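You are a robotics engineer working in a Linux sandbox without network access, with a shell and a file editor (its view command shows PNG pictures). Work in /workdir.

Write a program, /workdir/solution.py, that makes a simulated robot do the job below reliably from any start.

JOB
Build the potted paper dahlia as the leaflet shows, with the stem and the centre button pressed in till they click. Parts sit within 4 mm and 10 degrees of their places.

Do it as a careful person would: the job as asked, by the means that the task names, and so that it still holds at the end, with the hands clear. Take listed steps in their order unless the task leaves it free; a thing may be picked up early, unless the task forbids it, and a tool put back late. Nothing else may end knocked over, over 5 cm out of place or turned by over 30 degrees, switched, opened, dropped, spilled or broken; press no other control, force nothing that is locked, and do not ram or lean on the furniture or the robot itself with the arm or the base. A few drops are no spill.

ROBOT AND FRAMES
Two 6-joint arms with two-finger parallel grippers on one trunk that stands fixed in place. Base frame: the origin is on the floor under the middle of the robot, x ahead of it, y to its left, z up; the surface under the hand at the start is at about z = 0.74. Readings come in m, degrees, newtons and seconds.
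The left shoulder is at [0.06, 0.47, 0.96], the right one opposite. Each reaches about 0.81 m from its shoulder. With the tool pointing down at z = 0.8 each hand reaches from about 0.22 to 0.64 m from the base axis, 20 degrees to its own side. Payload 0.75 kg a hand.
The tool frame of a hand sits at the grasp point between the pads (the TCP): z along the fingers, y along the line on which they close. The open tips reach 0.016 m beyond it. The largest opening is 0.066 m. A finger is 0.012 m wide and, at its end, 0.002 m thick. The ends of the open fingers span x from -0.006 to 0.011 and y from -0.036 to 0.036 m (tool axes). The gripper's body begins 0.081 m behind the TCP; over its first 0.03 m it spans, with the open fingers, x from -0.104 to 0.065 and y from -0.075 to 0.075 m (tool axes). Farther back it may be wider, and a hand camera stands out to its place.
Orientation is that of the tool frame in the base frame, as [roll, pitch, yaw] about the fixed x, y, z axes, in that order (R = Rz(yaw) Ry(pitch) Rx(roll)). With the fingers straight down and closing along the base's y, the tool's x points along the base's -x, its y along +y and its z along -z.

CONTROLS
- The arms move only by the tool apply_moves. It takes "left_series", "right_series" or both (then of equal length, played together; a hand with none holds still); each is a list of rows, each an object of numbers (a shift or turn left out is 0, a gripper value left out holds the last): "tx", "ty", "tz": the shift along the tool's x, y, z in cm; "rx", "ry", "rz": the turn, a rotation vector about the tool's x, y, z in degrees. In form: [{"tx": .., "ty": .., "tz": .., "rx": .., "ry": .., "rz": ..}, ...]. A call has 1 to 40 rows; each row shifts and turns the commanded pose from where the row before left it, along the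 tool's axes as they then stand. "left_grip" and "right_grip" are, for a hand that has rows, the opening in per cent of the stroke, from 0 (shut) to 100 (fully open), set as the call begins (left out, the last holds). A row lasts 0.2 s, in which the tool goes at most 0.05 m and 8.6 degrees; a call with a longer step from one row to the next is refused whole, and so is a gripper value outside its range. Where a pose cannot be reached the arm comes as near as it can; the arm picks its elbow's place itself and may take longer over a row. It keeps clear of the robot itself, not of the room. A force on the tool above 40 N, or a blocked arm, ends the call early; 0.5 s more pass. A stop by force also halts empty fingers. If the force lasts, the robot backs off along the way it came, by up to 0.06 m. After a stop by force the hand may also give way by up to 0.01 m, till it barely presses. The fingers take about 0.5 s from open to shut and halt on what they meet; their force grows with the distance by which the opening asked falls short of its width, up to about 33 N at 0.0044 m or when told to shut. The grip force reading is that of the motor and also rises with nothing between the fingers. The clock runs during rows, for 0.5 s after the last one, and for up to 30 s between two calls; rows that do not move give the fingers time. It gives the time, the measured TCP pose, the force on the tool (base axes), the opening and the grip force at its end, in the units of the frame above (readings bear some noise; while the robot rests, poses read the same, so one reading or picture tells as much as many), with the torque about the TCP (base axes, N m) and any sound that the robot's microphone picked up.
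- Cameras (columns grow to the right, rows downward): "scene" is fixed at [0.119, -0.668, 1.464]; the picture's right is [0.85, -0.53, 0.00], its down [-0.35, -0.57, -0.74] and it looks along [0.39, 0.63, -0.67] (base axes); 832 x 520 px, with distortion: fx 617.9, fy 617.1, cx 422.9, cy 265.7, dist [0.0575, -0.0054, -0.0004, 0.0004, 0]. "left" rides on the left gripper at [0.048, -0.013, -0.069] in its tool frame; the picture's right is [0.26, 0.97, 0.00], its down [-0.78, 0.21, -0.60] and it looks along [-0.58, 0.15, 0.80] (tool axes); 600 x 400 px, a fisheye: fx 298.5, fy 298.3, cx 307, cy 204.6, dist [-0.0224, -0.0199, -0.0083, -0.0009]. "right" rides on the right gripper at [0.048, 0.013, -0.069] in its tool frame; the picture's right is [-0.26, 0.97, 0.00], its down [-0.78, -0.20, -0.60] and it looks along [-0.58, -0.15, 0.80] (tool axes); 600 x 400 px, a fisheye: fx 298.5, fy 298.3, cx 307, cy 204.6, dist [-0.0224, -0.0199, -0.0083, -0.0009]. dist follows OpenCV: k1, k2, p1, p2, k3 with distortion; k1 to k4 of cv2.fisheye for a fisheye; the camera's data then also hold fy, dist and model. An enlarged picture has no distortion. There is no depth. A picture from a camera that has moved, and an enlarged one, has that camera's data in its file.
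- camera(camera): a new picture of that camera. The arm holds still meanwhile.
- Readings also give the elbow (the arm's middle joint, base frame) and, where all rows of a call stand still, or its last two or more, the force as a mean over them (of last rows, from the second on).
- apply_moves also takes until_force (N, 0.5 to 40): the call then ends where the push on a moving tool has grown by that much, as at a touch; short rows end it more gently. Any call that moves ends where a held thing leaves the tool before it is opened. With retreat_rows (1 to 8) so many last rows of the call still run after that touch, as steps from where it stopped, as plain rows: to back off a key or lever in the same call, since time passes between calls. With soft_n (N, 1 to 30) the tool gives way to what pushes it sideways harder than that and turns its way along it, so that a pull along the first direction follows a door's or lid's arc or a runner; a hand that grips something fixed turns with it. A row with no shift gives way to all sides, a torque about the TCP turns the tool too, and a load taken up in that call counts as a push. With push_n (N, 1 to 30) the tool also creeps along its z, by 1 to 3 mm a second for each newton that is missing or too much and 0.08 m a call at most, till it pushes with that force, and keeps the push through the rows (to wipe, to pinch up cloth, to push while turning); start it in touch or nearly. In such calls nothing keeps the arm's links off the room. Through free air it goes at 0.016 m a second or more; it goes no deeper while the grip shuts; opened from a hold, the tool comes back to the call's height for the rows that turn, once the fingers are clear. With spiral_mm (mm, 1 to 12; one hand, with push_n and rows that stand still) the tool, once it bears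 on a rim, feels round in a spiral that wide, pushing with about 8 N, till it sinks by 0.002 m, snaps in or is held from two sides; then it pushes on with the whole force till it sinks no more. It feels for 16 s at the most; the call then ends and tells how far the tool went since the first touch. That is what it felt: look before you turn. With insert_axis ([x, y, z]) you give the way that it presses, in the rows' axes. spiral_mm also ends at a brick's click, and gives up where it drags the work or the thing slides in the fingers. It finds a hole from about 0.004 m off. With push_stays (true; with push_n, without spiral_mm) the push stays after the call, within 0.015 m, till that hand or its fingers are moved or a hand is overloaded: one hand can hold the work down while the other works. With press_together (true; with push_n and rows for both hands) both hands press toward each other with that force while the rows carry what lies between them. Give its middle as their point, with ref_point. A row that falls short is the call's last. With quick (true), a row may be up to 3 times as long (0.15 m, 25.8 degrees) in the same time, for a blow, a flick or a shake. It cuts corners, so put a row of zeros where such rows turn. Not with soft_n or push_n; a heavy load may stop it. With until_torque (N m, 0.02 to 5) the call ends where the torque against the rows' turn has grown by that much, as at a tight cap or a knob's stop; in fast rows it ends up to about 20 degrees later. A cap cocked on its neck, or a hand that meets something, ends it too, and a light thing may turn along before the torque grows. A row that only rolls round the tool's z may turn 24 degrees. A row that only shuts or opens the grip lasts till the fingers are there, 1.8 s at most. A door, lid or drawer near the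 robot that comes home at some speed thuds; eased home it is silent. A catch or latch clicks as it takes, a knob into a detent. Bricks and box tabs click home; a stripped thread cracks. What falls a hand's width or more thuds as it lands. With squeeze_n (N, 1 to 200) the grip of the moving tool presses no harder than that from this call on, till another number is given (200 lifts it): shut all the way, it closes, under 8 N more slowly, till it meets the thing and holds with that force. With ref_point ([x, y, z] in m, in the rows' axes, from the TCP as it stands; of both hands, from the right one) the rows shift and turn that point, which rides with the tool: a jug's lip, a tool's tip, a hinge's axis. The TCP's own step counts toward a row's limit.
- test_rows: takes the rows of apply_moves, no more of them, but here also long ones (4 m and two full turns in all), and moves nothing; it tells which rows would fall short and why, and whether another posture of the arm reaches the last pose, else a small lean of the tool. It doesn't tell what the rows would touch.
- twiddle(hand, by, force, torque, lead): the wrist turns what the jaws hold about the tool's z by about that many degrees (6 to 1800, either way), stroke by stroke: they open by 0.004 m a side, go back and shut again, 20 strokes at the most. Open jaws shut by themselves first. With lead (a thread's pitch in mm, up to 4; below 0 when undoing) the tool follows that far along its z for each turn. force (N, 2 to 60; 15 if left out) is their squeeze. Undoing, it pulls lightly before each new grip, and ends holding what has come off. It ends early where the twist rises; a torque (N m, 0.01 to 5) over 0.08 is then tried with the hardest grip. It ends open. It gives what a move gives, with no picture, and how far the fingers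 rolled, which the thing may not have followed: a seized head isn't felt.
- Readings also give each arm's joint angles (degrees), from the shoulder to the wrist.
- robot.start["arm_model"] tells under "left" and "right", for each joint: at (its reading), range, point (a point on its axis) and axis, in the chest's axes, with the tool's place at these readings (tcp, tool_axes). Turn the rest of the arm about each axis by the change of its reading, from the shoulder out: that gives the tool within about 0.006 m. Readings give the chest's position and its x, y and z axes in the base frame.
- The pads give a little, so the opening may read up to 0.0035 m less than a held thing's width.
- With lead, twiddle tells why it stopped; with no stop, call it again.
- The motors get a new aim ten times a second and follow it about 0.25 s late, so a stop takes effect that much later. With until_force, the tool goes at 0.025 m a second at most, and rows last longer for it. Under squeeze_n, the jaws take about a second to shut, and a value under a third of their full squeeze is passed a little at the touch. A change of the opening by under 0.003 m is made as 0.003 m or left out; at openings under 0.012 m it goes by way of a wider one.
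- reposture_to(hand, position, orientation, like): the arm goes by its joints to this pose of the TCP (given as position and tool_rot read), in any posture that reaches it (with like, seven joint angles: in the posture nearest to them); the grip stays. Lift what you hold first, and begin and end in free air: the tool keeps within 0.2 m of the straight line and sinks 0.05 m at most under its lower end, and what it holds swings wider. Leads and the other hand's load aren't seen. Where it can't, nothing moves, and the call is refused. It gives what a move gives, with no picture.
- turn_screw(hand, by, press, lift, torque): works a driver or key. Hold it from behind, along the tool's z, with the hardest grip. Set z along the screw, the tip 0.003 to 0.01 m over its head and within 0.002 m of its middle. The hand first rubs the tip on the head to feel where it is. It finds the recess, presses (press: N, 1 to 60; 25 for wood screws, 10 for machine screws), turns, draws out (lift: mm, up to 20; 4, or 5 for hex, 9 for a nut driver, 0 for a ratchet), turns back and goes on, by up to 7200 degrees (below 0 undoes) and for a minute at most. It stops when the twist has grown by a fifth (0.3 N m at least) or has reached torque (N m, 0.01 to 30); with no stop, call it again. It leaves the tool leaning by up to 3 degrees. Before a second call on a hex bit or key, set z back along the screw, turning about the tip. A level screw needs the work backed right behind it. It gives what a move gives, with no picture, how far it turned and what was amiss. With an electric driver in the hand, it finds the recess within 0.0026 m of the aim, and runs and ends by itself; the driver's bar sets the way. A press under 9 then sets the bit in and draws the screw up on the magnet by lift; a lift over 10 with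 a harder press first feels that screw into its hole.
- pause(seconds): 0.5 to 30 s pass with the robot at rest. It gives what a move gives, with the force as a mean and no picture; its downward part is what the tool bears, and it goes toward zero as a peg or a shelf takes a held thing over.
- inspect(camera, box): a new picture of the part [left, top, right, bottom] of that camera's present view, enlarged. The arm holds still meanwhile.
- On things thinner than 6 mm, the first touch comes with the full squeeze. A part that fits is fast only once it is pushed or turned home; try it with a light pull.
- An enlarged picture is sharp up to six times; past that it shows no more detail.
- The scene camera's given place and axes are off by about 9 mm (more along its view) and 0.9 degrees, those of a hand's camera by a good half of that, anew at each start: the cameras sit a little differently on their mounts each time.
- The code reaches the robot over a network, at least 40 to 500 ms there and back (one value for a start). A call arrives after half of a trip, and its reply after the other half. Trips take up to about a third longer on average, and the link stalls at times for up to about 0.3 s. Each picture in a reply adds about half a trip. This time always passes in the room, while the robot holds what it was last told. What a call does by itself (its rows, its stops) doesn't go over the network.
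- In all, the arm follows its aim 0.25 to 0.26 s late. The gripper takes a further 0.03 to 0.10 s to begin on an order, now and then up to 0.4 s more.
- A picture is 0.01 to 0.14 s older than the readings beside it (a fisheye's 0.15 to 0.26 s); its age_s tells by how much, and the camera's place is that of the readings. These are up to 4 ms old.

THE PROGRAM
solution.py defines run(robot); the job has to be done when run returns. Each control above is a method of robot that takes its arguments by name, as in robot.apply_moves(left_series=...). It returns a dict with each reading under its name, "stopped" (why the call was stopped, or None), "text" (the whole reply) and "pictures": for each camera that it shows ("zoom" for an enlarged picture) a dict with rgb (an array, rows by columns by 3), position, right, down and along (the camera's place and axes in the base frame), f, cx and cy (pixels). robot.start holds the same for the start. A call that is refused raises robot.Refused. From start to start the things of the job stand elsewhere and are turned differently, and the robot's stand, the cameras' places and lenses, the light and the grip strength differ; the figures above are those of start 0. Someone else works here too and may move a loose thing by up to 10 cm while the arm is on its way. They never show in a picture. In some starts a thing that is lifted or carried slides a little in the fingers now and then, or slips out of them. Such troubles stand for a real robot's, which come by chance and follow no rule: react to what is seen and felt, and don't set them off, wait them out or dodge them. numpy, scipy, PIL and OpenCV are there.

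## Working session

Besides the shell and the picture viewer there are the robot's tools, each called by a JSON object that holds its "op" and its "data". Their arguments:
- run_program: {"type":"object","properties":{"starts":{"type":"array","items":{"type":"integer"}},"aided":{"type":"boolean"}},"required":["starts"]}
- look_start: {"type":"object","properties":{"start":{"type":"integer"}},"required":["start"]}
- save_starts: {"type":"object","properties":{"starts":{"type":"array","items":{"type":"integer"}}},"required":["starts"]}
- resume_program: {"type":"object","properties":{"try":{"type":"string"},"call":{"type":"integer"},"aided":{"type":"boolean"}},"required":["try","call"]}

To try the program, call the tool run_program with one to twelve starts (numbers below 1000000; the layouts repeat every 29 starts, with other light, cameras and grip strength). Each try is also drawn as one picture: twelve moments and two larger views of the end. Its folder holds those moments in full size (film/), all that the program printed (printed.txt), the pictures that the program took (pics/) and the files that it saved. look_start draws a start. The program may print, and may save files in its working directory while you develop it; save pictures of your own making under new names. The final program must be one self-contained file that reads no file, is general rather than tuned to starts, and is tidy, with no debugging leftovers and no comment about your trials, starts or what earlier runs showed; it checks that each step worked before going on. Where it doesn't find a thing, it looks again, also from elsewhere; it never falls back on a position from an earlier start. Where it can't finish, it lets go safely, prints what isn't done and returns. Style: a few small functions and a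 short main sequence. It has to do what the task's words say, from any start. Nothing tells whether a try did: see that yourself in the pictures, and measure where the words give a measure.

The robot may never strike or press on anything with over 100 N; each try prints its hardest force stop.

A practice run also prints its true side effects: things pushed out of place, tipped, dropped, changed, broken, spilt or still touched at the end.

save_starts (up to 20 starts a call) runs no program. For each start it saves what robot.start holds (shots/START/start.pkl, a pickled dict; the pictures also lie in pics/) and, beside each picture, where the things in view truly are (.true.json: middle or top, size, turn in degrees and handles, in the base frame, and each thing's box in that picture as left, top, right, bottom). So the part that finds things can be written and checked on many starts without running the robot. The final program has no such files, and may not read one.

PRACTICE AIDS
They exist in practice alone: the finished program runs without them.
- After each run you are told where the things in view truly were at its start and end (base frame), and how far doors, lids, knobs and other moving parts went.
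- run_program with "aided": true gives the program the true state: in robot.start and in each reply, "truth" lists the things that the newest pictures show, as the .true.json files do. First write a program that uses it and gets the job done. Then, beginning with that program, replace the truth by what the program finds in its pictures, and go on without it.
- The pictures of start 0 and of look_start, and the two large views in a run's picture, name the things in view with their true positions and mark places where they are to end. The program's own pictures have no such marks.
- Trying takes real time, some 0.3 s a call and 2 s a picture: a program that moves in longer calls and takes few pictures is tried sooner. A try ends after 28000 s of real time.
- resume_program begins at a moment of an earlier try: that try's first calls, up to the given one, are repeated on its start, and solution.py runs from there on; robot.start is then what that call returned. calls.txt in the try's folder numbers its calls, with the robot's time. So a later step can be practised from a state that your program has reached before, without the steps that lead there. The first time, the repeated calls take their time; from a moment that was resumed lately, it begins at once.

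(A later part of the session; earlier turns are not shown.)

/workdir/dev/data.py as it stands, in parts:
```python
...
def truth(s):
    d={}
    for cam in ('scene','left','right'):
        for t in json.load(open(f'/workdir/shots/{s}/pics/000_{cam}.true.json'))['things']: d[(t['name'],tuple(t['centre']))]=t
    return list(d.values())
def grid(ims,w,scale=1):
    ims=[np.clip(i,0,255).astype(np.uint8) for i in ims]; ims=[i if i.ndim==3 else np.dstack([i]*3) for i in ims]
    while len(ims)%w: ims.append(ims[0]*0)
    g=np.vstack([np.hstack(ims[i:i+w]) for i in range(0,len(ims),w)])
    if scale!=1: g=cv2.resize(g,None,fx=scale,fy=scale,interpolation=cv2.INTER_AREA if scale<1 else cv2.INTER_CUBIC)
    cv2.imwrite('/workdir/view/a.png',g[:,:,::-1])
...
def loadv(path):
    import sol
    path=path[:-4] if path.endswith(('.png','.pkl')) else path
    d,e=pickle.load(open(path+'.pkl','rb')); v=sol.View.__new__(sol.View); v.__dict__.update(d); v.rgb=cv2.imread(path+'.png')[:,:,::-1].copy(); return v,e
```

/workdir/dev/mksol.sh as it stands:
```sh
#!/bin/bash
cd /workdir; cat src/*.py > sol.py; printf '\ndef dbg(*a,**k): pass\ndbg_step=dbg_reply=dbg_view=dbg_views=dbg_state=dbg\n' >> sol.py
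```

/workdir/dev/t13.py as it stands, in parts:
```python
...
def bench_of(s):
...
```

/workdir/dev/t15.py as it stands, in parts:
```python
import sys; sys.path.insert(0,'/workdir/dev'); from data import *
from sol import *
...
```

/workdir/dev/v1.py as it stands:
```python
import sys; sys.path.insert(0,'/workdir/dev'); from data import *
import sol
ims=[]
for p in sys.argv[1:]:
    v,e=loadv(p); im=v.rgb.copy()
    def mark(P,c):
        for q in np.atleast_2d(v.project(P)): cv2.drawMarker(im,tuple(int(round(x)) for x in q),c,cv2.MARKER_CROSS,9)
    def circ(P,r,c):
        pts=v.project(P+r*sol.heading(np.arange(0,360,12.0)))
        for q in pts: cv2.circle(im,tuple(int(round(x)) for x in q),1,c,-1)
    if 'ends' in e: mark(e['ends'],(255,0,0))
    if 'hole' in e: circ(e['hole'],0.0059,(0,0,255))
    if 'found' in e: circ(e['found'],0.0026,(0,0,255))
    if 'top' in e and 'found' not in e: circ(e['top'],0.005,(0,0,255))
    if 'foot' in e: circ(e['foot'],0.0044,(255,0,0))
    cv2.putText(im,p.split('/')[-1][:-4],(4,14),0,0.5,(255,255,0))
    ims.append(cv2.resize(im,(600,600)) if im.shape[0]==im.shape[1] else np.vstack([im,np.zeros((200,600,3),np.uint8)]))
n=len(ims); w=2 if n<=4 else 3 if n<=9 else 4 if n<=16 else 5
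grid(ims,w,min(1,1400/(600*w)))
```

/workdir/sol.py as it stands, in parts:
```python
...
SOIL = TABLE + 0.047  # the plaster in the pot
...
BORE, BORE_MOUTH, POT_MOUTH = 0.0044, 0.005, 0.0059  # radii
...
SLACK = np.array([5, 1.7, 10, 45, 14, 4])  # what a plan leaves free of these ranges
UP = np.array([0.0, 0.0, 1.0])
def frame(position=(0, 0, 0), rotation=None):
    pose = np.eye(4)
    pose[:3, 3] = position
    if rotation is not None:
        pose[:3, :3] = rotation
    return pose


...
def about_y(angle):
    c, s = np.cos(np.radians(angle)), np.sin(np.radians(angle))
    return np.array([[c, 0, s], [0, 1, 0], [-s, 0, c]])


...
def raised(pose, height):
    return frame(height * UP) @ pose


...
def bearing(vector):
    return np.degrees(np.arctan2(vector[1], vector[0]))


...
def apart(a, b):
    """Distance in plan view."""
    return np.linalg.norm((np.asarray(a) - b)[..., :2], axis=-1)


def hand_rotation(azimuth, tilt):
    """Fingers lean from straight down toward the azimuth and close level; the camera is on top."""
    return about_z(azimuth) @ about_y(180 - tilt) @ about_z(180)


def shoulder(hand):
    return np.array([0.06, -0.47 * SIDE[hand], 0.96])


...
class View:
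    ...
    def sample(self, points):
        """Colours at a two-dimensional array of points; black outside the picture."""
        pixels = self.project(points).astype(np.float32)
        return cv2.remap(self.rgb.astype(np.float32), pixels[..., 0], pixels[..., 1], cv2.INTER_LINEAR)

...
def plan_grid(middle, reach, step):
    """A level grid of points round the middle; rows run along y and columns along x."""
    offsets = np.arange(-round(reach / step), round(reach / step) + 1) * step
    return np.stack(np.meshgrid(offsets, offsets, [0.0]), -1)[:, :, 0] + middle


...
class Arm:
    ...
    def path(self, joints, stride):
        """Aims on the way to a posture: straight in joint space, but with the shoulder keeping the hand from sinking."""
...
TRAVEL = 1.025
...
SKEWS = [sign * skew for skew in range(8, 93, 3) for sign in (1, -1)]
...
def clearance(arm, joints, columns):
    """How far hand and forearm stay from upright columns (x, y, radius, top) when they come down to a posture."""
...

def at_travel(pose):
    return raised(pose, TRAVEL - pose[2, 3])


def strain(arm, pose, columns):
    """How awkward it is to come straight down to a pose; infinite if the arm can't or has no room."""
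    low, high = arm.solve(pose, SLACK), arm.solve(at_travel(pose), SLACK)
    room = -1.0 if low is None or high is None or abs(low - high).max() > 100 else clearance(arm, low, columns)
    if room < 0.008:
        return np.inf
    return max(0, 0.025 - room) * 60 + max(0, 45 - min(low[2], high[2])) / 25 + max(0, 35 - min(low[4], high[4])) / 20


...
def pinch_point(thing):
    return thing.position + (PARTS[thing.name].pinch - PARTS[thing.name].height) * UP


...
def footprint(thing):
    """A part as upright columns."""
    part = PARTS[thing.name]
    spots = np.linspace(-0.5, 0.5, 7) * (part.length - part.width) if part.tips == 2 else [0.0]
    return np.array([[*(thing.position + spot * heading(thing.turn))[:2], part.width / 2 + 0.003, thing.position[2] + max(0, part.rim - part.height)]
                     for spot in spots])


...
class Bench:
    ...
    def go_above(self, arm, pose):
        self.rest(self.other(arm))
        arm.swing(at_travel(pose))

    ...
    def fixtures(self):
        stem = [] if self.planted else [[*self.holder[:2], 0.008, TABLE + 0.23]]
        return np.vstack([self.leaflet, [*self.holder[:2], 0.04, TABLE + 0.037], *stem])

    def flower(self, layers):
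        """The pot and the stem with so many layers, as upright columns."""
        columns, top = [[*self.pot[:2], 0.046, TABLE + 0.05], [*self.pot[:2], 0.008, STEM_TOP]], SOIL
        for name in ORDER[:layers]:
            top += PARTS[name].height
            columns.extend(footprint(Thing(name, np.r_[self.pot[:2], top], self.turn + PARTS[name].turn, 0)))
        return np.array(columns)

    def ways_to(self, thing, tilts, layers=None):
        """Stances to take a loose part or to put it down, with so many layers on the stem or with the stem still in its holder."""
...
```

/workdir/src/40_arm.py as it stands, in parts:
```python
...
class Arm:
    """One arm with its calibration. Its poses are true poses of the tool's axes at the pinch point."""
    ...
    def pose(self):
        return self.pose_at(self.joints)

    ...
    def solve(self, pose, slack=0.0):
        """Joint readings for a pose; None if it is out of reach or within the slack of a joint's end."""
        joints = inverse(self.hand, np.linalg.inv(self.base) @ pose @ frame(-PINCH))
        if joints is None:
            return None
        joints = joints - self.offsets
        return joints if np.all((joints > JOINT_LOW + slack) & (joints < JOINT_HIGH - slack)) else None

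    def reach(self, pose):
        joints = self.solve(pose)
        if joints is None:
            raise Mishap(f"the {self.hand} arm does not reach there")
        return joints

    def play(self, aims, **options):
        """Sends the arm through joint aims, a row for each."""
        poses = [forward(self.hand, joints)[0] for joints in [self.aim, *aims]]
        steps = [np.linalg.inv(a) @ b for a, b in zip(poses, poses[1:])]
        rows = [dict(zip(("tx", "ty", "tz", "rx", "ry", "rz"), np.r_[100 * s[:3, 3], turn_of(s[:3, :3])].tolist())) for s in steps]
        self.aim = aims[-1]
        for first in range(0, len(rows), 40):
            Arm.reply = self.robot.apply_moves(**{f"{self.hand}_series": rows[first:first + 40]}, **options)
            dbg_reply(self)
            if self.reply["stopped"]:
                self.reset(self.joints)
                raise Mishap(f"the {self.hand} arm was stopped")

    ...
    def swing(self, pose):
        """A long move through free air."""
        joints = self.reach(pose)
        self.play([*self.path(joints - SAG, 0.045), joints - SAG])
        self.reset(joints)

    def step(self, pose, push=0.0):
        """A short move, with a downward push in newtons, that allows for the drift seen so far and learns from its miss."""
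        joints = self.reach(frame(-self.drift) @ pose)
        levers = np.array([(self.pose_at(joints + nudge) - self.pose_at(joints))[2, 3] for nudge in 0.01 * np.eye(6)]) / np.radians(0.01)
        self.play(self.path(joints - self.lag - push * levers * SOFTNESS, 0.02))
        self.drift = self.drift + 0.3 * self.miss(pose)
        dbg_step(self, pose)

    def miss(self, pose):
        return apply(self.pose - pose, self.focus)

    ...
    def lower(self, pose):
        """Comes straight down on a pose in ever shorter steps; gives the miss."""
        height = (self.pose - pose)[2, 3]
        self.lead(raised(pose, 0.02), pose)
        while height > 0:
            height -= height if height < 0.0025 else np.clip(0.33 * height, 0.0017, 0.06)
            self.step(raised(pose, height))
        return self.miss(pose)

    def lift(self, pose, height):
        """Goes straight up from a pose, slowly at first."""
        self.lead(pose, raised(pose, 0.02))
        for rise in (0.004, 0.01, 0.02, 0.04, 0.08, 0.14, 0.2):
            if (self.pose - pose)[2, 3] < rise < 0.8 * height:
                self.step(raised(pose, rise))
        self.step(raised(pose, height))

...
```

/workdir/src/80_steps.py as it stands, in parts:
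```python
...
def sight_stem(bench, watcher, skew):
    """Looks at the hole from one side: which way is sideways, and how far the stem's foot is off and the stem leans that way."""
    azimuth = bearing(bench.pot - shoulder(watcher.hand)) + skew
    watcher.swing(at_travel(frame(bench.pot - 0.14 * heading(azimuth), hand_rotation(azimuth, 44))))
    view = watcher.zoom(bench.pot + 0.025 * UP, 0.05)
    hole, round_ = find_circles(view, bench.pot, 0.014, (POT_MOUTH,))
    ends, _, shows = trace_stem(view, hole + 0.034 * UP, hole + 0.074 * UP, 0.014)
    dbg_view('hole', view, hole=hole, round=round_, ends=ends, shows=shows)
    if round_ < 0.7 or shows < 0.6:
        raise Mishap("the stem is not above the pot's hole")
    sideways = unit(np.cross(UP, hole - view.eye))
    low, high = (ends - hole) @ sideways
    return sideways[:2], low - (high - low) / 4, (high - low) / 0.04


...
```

```bash
cd /workdir
dev/mksol.sh; cd runs; python ../dev/v1.py 024_start1/v/0{40,44,46,48}*.png 024_start6/v/0{49,53,55,57}*.png 024_start6/v/0{58,62,64,66}*.png 024_start12/v/0{22,26,28,30}*.png
```

```text
(no output)
```

View /workdir/view/a.png

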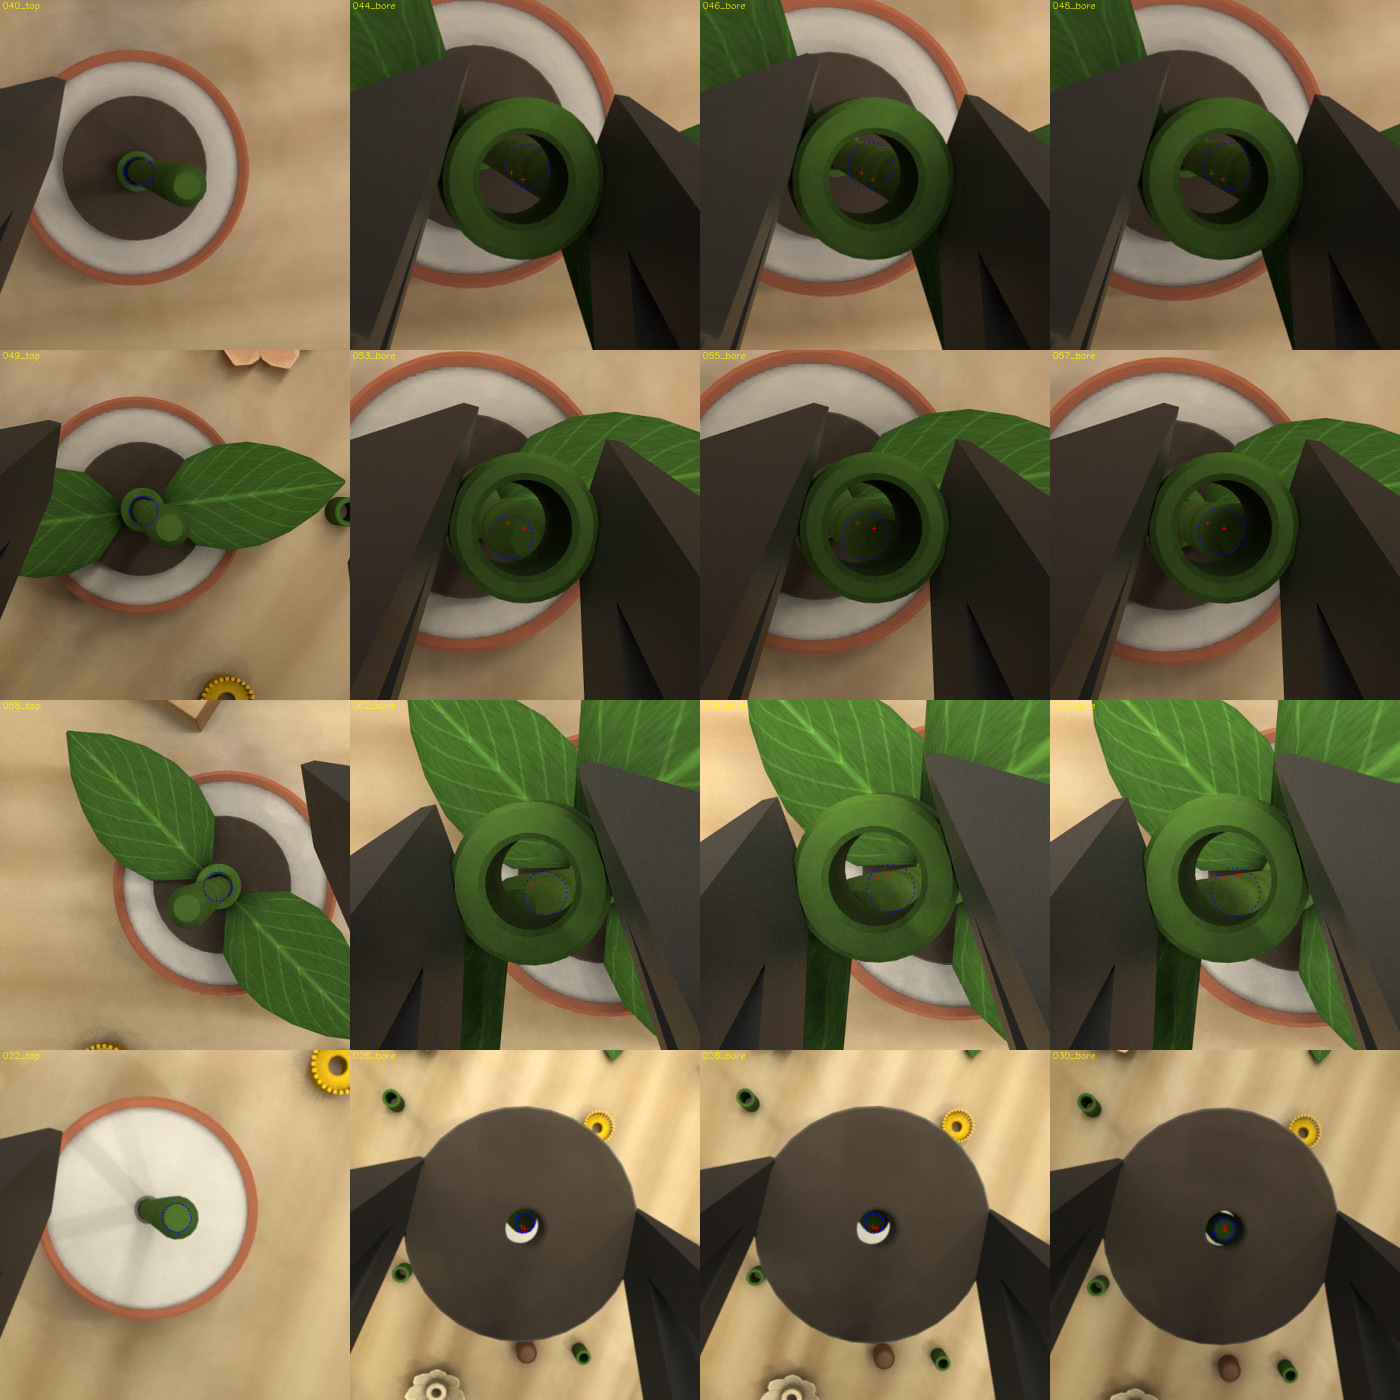

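```bash
cd /workdir; python - <<'E'
import sys; sys.path.insert(0,'/workdir/dev'); from data import *
for t in truth(0): print(t['name'],t['centre'],t['size'],t.get('foot_top_z'))
E
ls runs/024_start6; cat > dev/t16.py <<'E'
import sys; sys.path.insert(0,'/workdir/dev'); from data import *
from sol import *
np.set_printoptions(precision=2,suppress=True)
ims=[]
for p in sorted(sum([glob.glob(a) for a in sys.argv[1:]],[])):
    v,e=loadv(p); g=plan_grid(e.get('guess',e.get('top')),0.008,0.0001); im=v.sample(g)
    l=np.log(im+4); im=(l-np.percentile(l,1))/(np.percentile(l,99.5)-np.percentile(l,1))*255
    im=np.ascontiguousarray(im.clip(0,255).astype(np.uint8)); cv2.putText(im,p.split('/')[1][9:]+' '+p.split('/')[-1][:3],(2,12),0,0.4,(255,255,0)); ims.append(im)
grid(ims,8,1.1)
E
python dev/t16.py 'runs/024*/v/*_top.png' 'runs/024*/v/*_bore.png'
```

```text
weighted clay pot [0.351, -0.052, 0.765] [0.088, 0.088, 0.05] [0.74, 0.79]
felt soil disc [0.247, -0.132, 0.745] [0.054, 0.054, 0.011] [0.74, 0.751]
stem sleeve [0.457, 0.013, 0.75] [0.014, 0.014, 0.02] [0.74, 0.76]
large leaf pair [0.528, 0.186, 0.746] [0.156, 0.04, 0.012] [0.74, 0.752]
stem sleeve [0.548, -0.19, 0.75] [0.014, 0.014, 0.02] [0.74, 0.76]
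small leaf pair [0.447, -0.303, 0.746] [0.112, 0.03, 0.012] [0.74, 0.752]
stem sleeve [0.431, 0.137, 0.75] [0.014, 0.014, 0.02] [0.74, 0.76]
star calyx [0.284, 0.098, 0.746] [0.047, 0.05, 0.012] [0.74, 0.752]
crimson petal ring [0.257, 0.244, 0.745] [0.126, 0.126, 0.01] [0.74, 0.75]
dark pink petal ring [0.595, -0.333, 0.746] [0.11, 0.11, 0.013] [0.74, 0.753]
rose pink petal ring [0.242, -0.28, 0.748] [0.094, 0.09, 0.016] [0.74, 0.756]
coral petal ring [0.43, 0.212, 0.749] [0.08, 0.076, 0.018] [0.74, 0.758]
peach petal ring [0.472, -0.137, 0.749] [0.066, 0.066, 0.019] [0.74, 0.759]
cream petal ring [0.376, 0.116, 0.749] [0.052, 0.052, 0.019] [0.74, 0.759]
stamen ring [0.255, -0.017, 0.745] [0.023, 0.023, 0.01] [0.74, 0.75]
flower stem [0.529, 0.032, 0.858] [0.008, 0.008, 0.221] [0.748, 0.969]
calls.txt
film
film.png
out.txt
pics
printed.txt
solution.py
state_1.pkl
state_2.pkl
state_3.pkl
state_4.pkl
state_5.pkl
state_planted.pkl
state_surveyed.pkl
steps.txt
v
```

View /workdir/view/a.png

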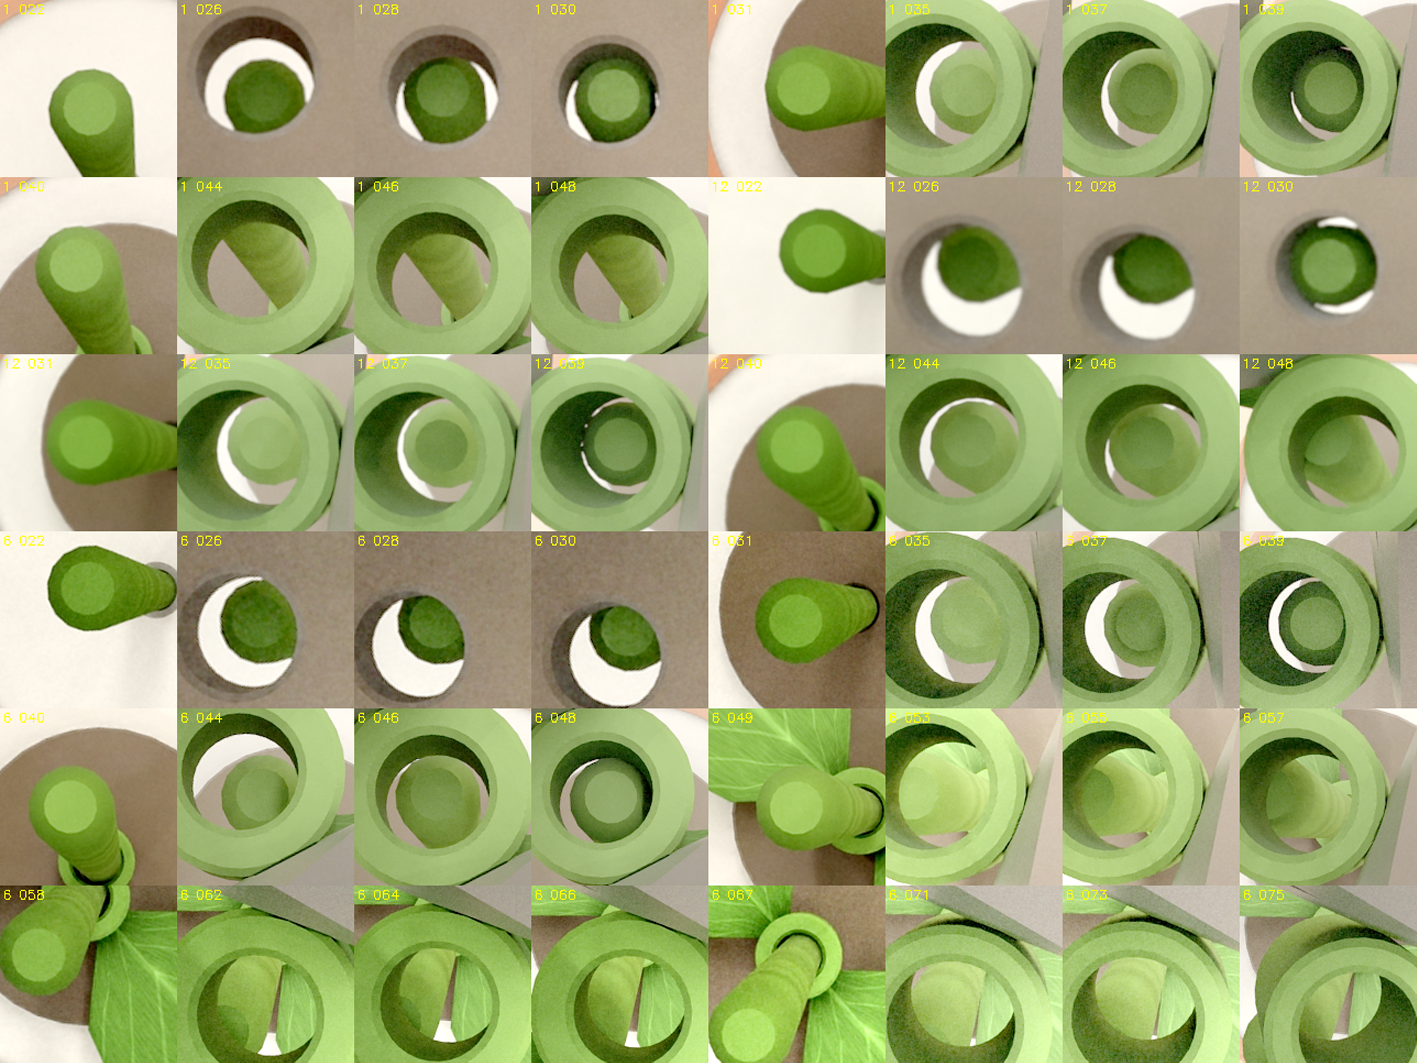

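```bash
cd /workdir; cat > dev/t17.py <<'E'
import sys; sys.path.insert(0,'/workdir/dev'); from data import *
from sol import *
np.set_printoptions(precision=2,suppress=True)
def ring_scores(view, middle, reach, radius, order, through=(), step=0.0001):
    grid = plan_grid(middle, reach + radius + 5 * step, step)
    logs = cv2.GaussianBlur(np.log(view.sample(grid) + 8.0), (0, 0), 1.5)
    slope = cv2.Sobel(logs, -1, 1, 0, scale=1 / 8) + 1j * cv2.Sobel(logs, -1, 0, 1, scale=1 / 8)
    if order==2:
        field = (slope ** 2).sum(axis=-1); st = np.sqrt(abs(field)) + 1e-9; field=field/st**2*np.log1p(st/0.015)
    else:
        field=-slope[...,1]; st=abs(field)+1e-9; field=field/st*np.minimum(np.log1p(st/0.01),1.5)
    for opening in through:
        field *= apart(view.eye + (grid - view.eye) * (opening - view.eye)[2] / (middle - view.eye)[2], opening) < BORE - 0.0004
    offsets = plan_grid(np.zeros(3), radius + 5 * step, step)
    ring = np.exp(-0.5 * ((apart(offsets, 0) - radius) / (1.1 * step)) ** 2)
    kernel = ring / ring.sum() * np.exp(order*1j * np.arctan2(offsets[..., 1], offsets[..., 0]))
    return sum(cv2.matchTemplate(part(field).astype(np.float32), part(kernel).astype(np.float32), cv2.TM_CCORR) for part in (np.real, np.imag))
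def peak(sc,mid,reach):
    g=plan_grid(mid,reach,0.0001); i=np.unravel_index(sc.argmax(),sc.shape); sec=np.where(apart(g,g[i])>0.0012,sc,-9).max(); return g[i],sc.max(),sec
for s in (1,6,12):
  for p in sorted(glob.glob(f'runs/024_start{s}/v/*_top.png')+glob.glob(f'runs/024_start{s}/v/*_bore.png')):
    v,e=loadv(p)
    if 'guess' in e:
        mid=e['guess']; f,a,b=peak(ring_scores(v,mid,0.016,0.0026,1),mid,0.016); ref=f
        rs=np.arange(0.0023,0.0029,0.00005); sc=[ring_scores(v,f,0.0005,r,1).max() for r in rs]; w=np.maximum(sc-0.9*np.max(sc),0)
        print(s,p[-11:-4],f[:2]*1000,'%.2f %.2f r=%.3f'%(a,b,w@rs/w.sum()*1000))
    else:
        th=e['ends'] if e['gap']>0 else e['ends'][:1]
        A=ring_scores(v,ref,0.004,0.0026,2,th); B=ring_scores(v,ref-0.0014*UP,0.004,0.00393,2,th)
        f,a,b=peak(A+B,ref,0.004); f2,a2,b2=peak(A,ref,0.004)
        print('    ',p[-12:-9],e['gap'],(f-ref)[:2]*1000,'%.2f %.2f'%(a,b),(f2-ref)[:2]*1000,'%.2f %.2f'%(a2,b2))
E
python dev/t17.py
```

```text
1 022_top [462.7   24.62] 1.29 0.71 r=2.432
     026 0.009 [0.1 1.2] 2.29 2.02 [-0.7  0.3] 1.43 1.35
     028 0.003 [0.2 0.6] 2.23 1.50 [0.1 0.5] 1.38 1.14
     030 -0.004 [-0.2  1. ] 3.07 2.27 [-0.3  0.8] 2.06 1.38
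1 031_top [463.4   24.92] 1.24 0.84 r=2.417
     035 0.009 [0. 0.] 2.27 1.49 [-1.2 -0.2] 1.29 1.02
     037 0.003 [0.1 0. ] 2.12 1.80 [-1.1  0.3] 1.49 1.13
     039 -0.004 [ 0.4 -0.3] 2.82 2.14 [ 0.4 -0.2] 2.02 1.49
1 040_top [462.6   24.82] 1.28 0.81 r=2.429
     044 0.009 [1.5 4. ] 0.28 0.25 [1.3 4. ] 0.15 0.03
     046 0.003 [1.8 3.9] 0.16 0.03 [0.7 3.8] 0.03 0.01
     048 -0.004 [3.  1.3] 0.24 0.23 [3.7 2.7] 0.29 0.26
6 022_top [444.3  -22.62] 1.28 0.56 r=2.417
     026 0.009 [-0.1  0.1] 2.42 1.85 [-1.1  1. ] 1.38 1.35
     028 0.003 [-0.1  0.1] 2.26 1.55 [-1.2  0.8] 1.34 1.23
     030 -0.004 [1.2 0.8] 2.40 1.75 [0.7 2. ] 1.42 1.10
6 031_top [444.5  -22.52] 1.29 0.71 r=2.418
     035 0.009 [0. 0.] 1.85 1.37 [-1.1 -0.6] 1.14 1.01
     037 0.003 [-0.4  0.2] 2.21 1.91 [-1.6  0.2] 1.66 1.20
     039 -0.004 [-1.6  0.6] 3.56 3.08 [-1.6  1. ] 1.84 1.62
6 040_top [443.   -21.62] 1.34 0.89 r=2.420
     044 0.009 [0. 0.] 2.09 1.82 [-1.2 -0.6] 1.32 0.99
     046 0.003 [-0.3  0.1] 2.10 1.29 [-1.5 -0.1] 0.91 0.89
     048 -0.004 [-0.5  0.1] 3.57 2.71 [-0.4 -0.1] 2.33 1.46
6 049_top [443.1  -20.52] 1.31 0.89 r=2.423
     053 0.009 [ 1.9 -0.1] 1.08 0.78 [2.1 1.1] 0.55 0.50
     055 0.003 [0.4 0.3] 0.98 0.91 [2.2 1. ] 0.60 0.56
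     057 -0.004 [2.  0.1] 1.32 1.19 [2. 0.] 0.84 0.79
6 058_top [444.2  -22.02] 1.34 0.99 r=2.440
     062 0.009 [ 2.6 -3.4] 1.00 0.59 [ 2.6 -3.4] 1.00 0.43
     064 0.003 [ 1.6 -2.2] 0.59 0.56 [ 2.9 -4. ] 0.71 0.40
     066 -0.004 [ 3.8 -3.3] 0.65 0.59 [ 3.8 -3.2] 0.81 0.50
6 067_top [444.   -21.72] 1.34 0.94 r=2.438
     071 0.009 [ 2.6 -3.7] 0.54 0.52 [ 2.9 -4. ] 0.39 0.23
     073 0.003 [ 1.6 -3.7] 0.55 0.48 [ 3.1 -4. ] 0.30 0.27
     075 -0.004 [ 3.2 -3.7] 0.75 0.46 [ 4.  -3.4] 0.52 0.26
12 022_top [417.17 -34.21] 1.33 0.51 r=2.428
     026 0.009 [-0.3 -0.2] 2.11 1.69 [-0.4  0.2] 1.56 1.21
     028 0.003 [ 0.3 -0.3] 2.05 1.74 [0.2 1. ] 1.48 1.05
     030 -0.004 [0.2 0.1] 3.77 2.26 [0.3 0. ] 2.32 1.44
12 031_top [417.17 -34.21] 1.31 0.85 r=2.429
     035 0.009 [ 0.3 -0.1] 2.12 1.47 [-1.  0.] 1.27 1.00
     037 0.003 [0.1 0.3] 2.37 1.73 [-0.8  0.7] 1.42 1.13
     039 -0.004 [-0.1  0. ] 3.30 2.20 [0.  0.1] 2.06 1.61
12 040_top [417.17 -33.91] 1.33 0.84 r=2.424
     044 0.009 [-0.1  0.2] 2.22 1.40 [-1.2 -0.4] 1.23 0.96
     046 0.003 [0.1 0.5] 1.44 1.18 [-0.9  1.3] 0.92 0.76
     048 -0.004 [2.1 1.1] 1.79 1.56 [1.6 0.2] 0.94 0.89
```

```bash
cd /workdir; awk '$1>380 && $1<409' runs/024_start6/steps.txt | cut -c1-100; echo; awk '$1>440 && $1<456' runs/024_start12/steps.txt| cut -c1-100; cd runs; python ../dev/v1.py 024_start1/v/03[34]_hold.png 024_start6/v/06[01]_hold.png
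```

```text
380.7 l 884.5 [-1.05  0.71 -4.26] [0.75 1.   0.15] [1.0, 0.4, -3.5] 0.0144
382.1 l 944.5 [ 0.7  -1.23 -2.92] [ 0.73  1.29 -0.05] [1.0, 0.1, -3.0] 0.0144
383.9 l 1025.0 [ 0.61 -2.42 -1.8 ] [ 0.5   1.15 -0.49] [0.4, -1.0, -2.9] 0.0144
387.8 l 1016.3 [-0.52 -0.79 -4.18] [0.23 0.08 0.22] [5.8, -9.1, 1.7] 0.0144
388.5 l 1007.8 [-0.91 -1.48 -5.65] [ 0.45  0.31 -0.06] [6.0, -9.7, 2.7] 0.0144
389.3 l 1002.1 [-0.24 -0.86 -4.29] [ 0.38  0.34 -0.14] [5.4, -9.7, 1.7] 0.0144
390.1 l 998.3 [-1.04 -0.4  -2.39] [ 0.38  0.34 -0.15] [5.8, -9.8, 1.3] 0.0144
390.9 l 995.8 [-0.85 -0.54 -1.35] [ 0.3   0.38 -0.11] [5.1, -9.7, 1.8] 0.0144
391.7 l 994.1 [ 0.76 -0.06 -0.64] [ 0.26  0.29 -0.11] [5.2, -9.6, 2.0] 0.0144
392.4 l 992.4 [ 0.64 -0.   -0.25] [ 0.18  0.33 -0.17] [4.9, -9.0, 1.9] 0.0144
393.2 l 990.6 [ 0.23  0.1  -1.59] [ 0.3   0.38 -0.03] [4.3, -9.7, 1.9] 0.0144
394.3 l 987.3 [ 2.11  2.38 -1.1 ] [0.49 0.45 0.51] [6.8, -9.1, 1.3] 0.0144
395.1 l 984.9 [1.52 1.64 1.64] [0.37 0.4  0.46] [4.8, -7.0, 1.0] 0.0144
396.3 l 983.7 [1.09 0.3  3.46] [ 0.29 -0.03  0.51] [4.9, -8.1, 2.5] 0.0144
397.1 l 981.8 [0.98 0.55 1.96] [ 0.29 -0.04  0.49] [5.4, -8.5, 1.6] 0.0144
397.9 l 980.1 [0.57 0.31 0.66] [ 0.29 -0.04  0.48] [5.6, -7.3, 1.6] 0.0144
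398.6 l 978.0 [ 0.55  0.68 -2.  ] [0.41 0.01 0.51] [6.2, -9.5, 1.5] 0.0144
400.0 l 952.1 [ 0.52  0.66 -6.46] [0.4  0.36 0.24] [4.6, -5.7, 1.8] 0.0144
400.8 l 936.1 [-0.1   1.1   0.46] [0.2  0.35 0.5 ] [2.8, -3.4, 1.8] 0.0144
401.6 l 925.3 [0.2  0.91 3.92] [-0.09  0.16  0.47] [2.7, -2.6, 1.4] 0.0144
402.4 l 918.2 [0.8  0.29 5.73] [-0.26  0.01  0.49] [0.7, -1.9, 2.1] 0.0144
403.2 l 913.3 [0.37 0.36 4.46] [-0.38 -0.04  0.42] [1.1, -0.1, 2.0] 0.0144
403.9 l 910.1 [0.23 0.22 1.87] [-0.26  0.02  0.35] [0.8, -0.9, 2.1] 0.0144
404.7 l 907.9 [0.2  0.17 1.72] [-0.34  0.06  0.29] [1.9, -1.0, 2.4] 0.0144
405.5 l 906.2 [ 0.16  0.73 -0.61] [0.03 0.21 0.34] [0.1, 2.0, 2.1] 0.0144
406.2 l 904.5 [0.57 0.06 0.61] [-0.22  0.11  0.34] [0.5, 0.3, 2.2] 0.0144
407.0 l 903.6 [0.68 0.16 1.4 ] [-0.22  0.11  0.43] [0.7, 0.1, 2.0] 0.0144

440.8 l 998.4 [ 0.17 -0.74 -0.37] [0.05 0.05 0.1 ] [4.2, -7.7, 1.9] 0.0154
441.7 l 995.9 [-0.27  0.1  -3.8 ] [0.35 0.22 0.14] [4.9, -8.7, 2.3] 0.0154
442.6 l 994.2 [-0.14 -0.11 -2.  ] [0.3  0.13 0.05] [3.7, -8.2, 2.2] 0.0154
443.5 l 992.5 [-0.04  0.09 -1.19] [0.23 0.18 0.11] [5.3, -9.1, 1.7] 0.0154
444.4 l 990.9 [-0.13  0.12 -1.56] [0.23 0.18 0.12] [4.6, -8.2, 2.4] 0.0154
445.9 l 987.6 [ 0.33 -0.35  1.91] [-0.13 -0.13  0.18] [3.0, -7.5, 1.8] 0.0154
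446.8 l 985.1 [ 0.13 -0.18  0.8 ] [-0.01 -0.09  0.16] [4.2, -8.3, 2.1] 0.0154
448.2 l 983.4 [1.39 0.57 0.62] [-0.24  0.09  0.19] [4.3, -7.1, 1.9] 0.0154
449.1 l 981.7 [1.25 0.51 0.13] [-0.29  0.    0.22] [3.4, -7.5, 2.0] 0.0154
450.0 l 980.0 [1.52 0.32 1.73] [-0.38 -0.17  0.33] [4.4, -7.5, 4.0] 0.0154
451.1 l 978.2 [1.78 0.3  3.3 ] [-0.56 -0.3   0.3 ] [4.0, -8.5, 4.3] 0.0154
452.8 l 955.6 [ 3.89 -2.04 22.62] [-2.42 -1.9   0.46] [0.5, -1.5, 15.9] 0.0155
454.0 l 938.2 [ 6.66 -5.9  34.65] [-4.   -3.45 -0.17] [2.8, -6.2, 26.7] 0.0155
```

View /workdir/view/a.png

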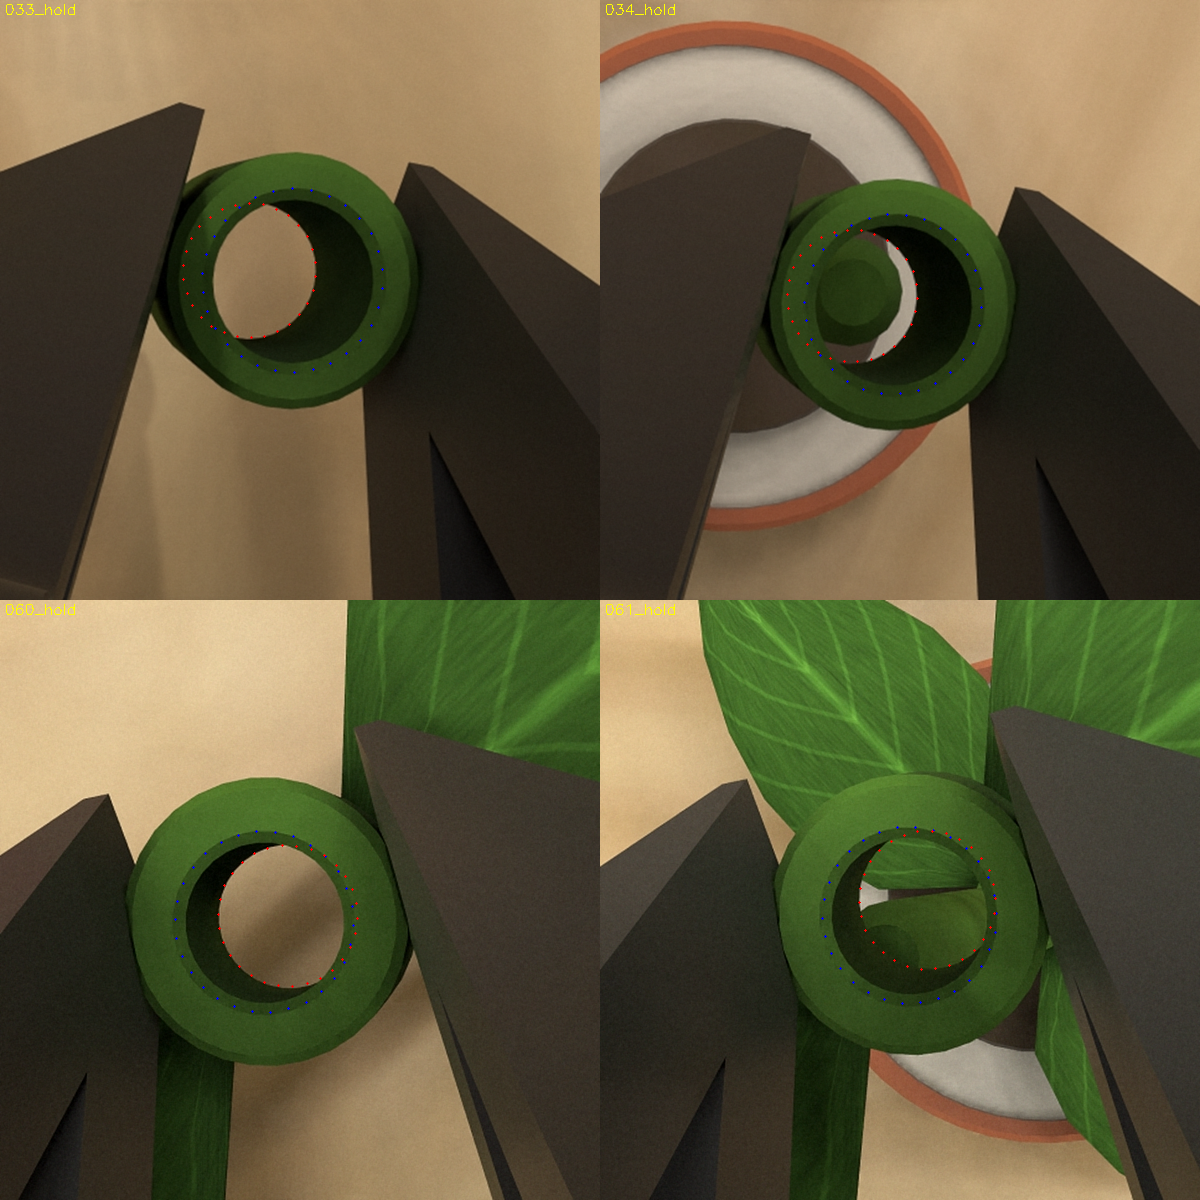

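```bash
cd /workdir
cat > dev/t18.py <<'E'
import sys; sys.path.insert(0,'dev')
from t13 import *
np.set_printoptions(precision=3,suppress=True)
for s in range(20):
    b=bench_of(s)
    for th in b.loose:
        if b.ways_to(th,(30,44,21,14)) : continue
        after=len(b.ways_to(th,(30,44,21,14,6),0))
        if after: print(s,th.name,'only after planting');continue
        others=[footprint(t) for t in b.loose if t is not th]
        res=[]
        for nm,cols in (('all',np.vstack([b.fixtures(),b.flower(0)[:1],*others])),('fix',b.fixtures()),('pot',b.flower(0)[:1]),('oth',np.vstack(others))):
            best=(-9,)
            for arm,tilt,skew in product(b.arms,(6,14,21,30,44,54),SKEWS):
                P=frame(pinch_point(th),hand_rotation(bearing(th.position-shoulder(arm.hand))+skew,tilt)); q=arm.solve(P,SLACK)
                if q is not None and arm.solve(at_travel(P),SLACK) is not None: best=max(best,(round(clearance(arm,q,cols),4),arm.hand,tilt,skew))
            res.append((nm,*best))
        print(s,th.name,th.position[:2],'pot',b.pot[:2],'holder',b.holder[:2],*res)
E
python dev/t18.py | sed 's/np.float64//g'
```

```text
2 cream ring [0.617 0.052] pot [0.509 0.08 ] holder [0.633 0.142] ('all', (-0.0106), 'left', 44, -8) ('fix', (0.0241), 'left', 54, 35) ('pot', (-0.0059), 'left', 54, -35) ('oth', (0.038), 'left', 44, 20)
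3 stamen ring [0.532 0.048] pot [0.434 0.071] holder [0.54 0.15] ('all', (0.001), 'right', 44, 14) ('fix', (0.063), 'right', 44, 11) ('pot', (0.0233), 'right', 54, 32) ('oth', (0.0589), 'left', 30, 32)
5 peach ring [ 0.585 -0.055] pot [0.341 0.105] holder [0.569 0.046] ('all', (0.0074), 'right', 44, -20) ('fix', (0.0449), 'right', 44, 14) ('pot', (0.2264), 'right', 54, 47) ('oth', (0.0074), 'right', 44, -20)
9 sleeve [ 0.538 -0.048] pot [ 0.445 -0.025] holder [0.576 0.065] ('all', (0.0071), 'right', 30, 26) ('fix', (0.0926), 'right', 54, 23) ('pot', (0.0325), 'right', 54, 59) ('oth', (0.019), 'left', 54, 29)
9 sleeve [ 0.56  -0.013] pot [ 0.445 -0.025] holder [0.576 0.065] ('all', (0.0025), 'right', 44, 32) ('fix', (0.0559), 'right', 54, 35) ('pot', (0.0305), 'left', 54, -38) ('oth', (0.0092), 'right', 44, 11)
10 cream ring [0.594 0.049] pot [0.494 0.061] holder [0.618 0.13 ] ('all', (-0.013), 'left', 44, 17) ('fix', (0.0268), 'left', 54, 44) ('pot', (0.0044), 'left', 54, -44) ('oth', (0.0134), 'left', 54, 44)
13 sleeve [0.568 0.038] pot [0.477 0.074] holder [0.609 0.127] ('all', (-0.001), 'right', 54, 26) ('fix', (0.0741), 'right', 54, 20) ('pot', (0.0205), 'right', 54, 26) ('oth', (0.0379), 'left', 44, 14)
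13 stamen ring [ 0.605 -0.004] pot [0.477 0.074] holder [0.609 0.127] ('all', (-0.0007), 'right', 54, -20) ('fix', (0.0724), 'right', 54, -17) ('pot', (0.0715), 'right', 54, 26) ('oth', (0.0085), 'left', 54, -14)
16 small leaves [ 0.601 -0.04 ] pot [0.445 0.125] holder [0.626 0.183] ('all', (0.0051), 'right', 44, -23) ('fix', (0.1171), 'right', 54, -38) ('pot', (0.1652), 'right', 54, 38) ('oth', (0.0051), 'right', 44, -23)
```

```bash
cd /workdir; python - <<'E'
p='src/40_arm.py'; s=open(p).read()
s=s.replace('''    def play(self, aims''','''    def above(self, pose, height):
        """The pose so much higher, with the hand leaning outward as far as it takes to stay within reach."""
        poses = (raised(pose, height) @ frame(rotation=about_y(lean)) for lean in range(0, 25, 3))
        return next((p for p in poses if self.solve(p, 0.7 * SLACK) is not None), raised(pose, height))

    def play(self, aims''')
s=s.replace("""            self.step(raised(pose, height))
        return self.miss(pose)""","""            self.step(self.above(pose, height))
        return self.miss(pose)""")
s=s.replace("""                self.step(raised(pose, rise))
        self.step(raised(pose, height))""","""                self.step(self.above(pose, rise))
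        self.step(self.above(pose, height))""")
open(p,'w').write(s)
p='src/60_plan.py'; s=open(p).read()
s=s.replace('''def at_travel(pose):
    return raised(pose, TRAVEL - pose[2, 3])
''','''def at_travel(arm, pose):
    return arm.above(pose, TRAVEL - pose[2, 3])
''')
s=s.replace('''    low, high = arm.solve(pose, SLACK), arm.solve(at_travel(pose), SLACK)
    room = -1.0 if low is None or high is None or abs(low - high).max() > 100 else clearance(arm, low, columns)
    if room < 0.008:
        return np.inf
''','''    low, high = arm.solve(pose, SLACK), arm.solve(raised(pose, 0.05 if pose[2, 3] < SOIL + 0.1 else 1.01 - pose[2, 3]), SLACK)
    room = -1.0 if low is None or high is None else clearance(arm, low, columns)
    top = arm.solve(at_travel(arm, pose), 0.7 * SLACK) if room > 0.006 else None
    if top is None or abs(low - top).max() > 100:
        return np.inf
''')
open(p,'w').write(s)
for p in ('src/70_bench.py','src/80_steps.py'):
    s=open(p).read()
    s=s.replace("arm.swing(at_travel(pose))","arm.swing(at_travel(arm, pose))").replace("watcher.swing(at_travel(frame","watcher.swing(at_travel(watcher, frame")
    open(p,'w').write(s)
E
dev/mksol.sh; python - <<'E'
from sol import *
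R=hand_rotation(0,30); print((R@about_y(10))[:,2], hand_rotation(0,40)[:,2])
E
sed -i 's/at_travel(P)/at_travel(arm,P)/' dev/t18.py; (python dev/t13.py 0 1 2 3 4 5 6 7 8 9 > /tmp/a.txt & python dev/t13.py 10 11 12 13 14 15 16 17 18 19 > /tmp/b.txt; wait); cat /tmp/a.txt /tmp/b.txt
```

```text
[ 6.42787610e-01  2.12657685e-17 -7.66044443e-01] [ 0.64278761  0.         -0.76604444]
0 14 turn 90 18s 28s ['sleeve 2.8', 'stamen ring 2.9']
1 14 turn 60 12s 19s []
2 14 turn 15 12s 20s ['NO small leaves d=0.24 takes 264/406', 'NO dark pink ring d=0.28 takes 188/236', 'NO peach ring d=0.15 takes 63/104', 'NO cream ring d=0.11 takes 0/0']
3 14 turn 30 14s 21s ['NO stamen ring d=0.10 takes 0/47']
4 14 turn 45 13s 20s ['NO stamen ring d=0.15 takes 0/18']
5 14 turn 60 15s 23s ['NO stamen ring d=0.09 takes 0/111']
6 14 turn 45 12s 20s []
7 14 turn 45 16s 24s ['NO sleeve d=0.08 takes 71/125', 'NO dark pink ring d=0.32 takes 172/215', 'NO stamen ring d=0.09 takes 0/202']
8 14 turn 60 18s 26s ['sleeve 2.3']
9 14 turn 165 13s 19s ['NO sleeve d=0.10 takes 61/107', 'NO sleeve d=0.12 takes 24/33']
10 14 turn 105 13s 20s ['small leaves 3.0', 'dark pink ring 2.2', 'NO cream ring d=0.10 takes 0/0']
11 14 turn 150 15s 23s ['small leaves 2.4', 'dark pink ring 2.5', 'rose pink ring 2.4', 'peach ring 3.0']
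12 14 turn 60 15s 23s []
13 14 turn 150 12s 17s ['NO sleeve d=0.10 takes 0/16', 'small leaves 2.5', 'peach ring 2.5', 'stamen ring 2.7']
14 14 turn 30 11s 18s []
15 14 turn 75 10s 17s ['NO small leaves d=0.23 takes 264/420', 'NO dark pink ring d=0.28 takes 164/195', 'NO rose pink ring d=0.33 takes 172/316', 'NO cream ring d=0.10 takes 0/302', 'NO stamen ring d=0.13 takes 92/216']
16 14 turn 105 10s 18s ['NO small leaves d=0.23 takes 42/42', 'calyx 2.5', 'NO dark pink ring d=0.28 takes 258/410', 'NO peach ring d=0.14 takes 59/205', 'NO stamen ring d=0.13 takes 68/222']
17 14 turn 30 12s 18s ['NO peach ring d=0.12 takes 0/26']
18 14 turn 60 12s 20s []
19 14 turn 60 22s 31s ['NO stamen ring d=0.09 takes 0/149']
```

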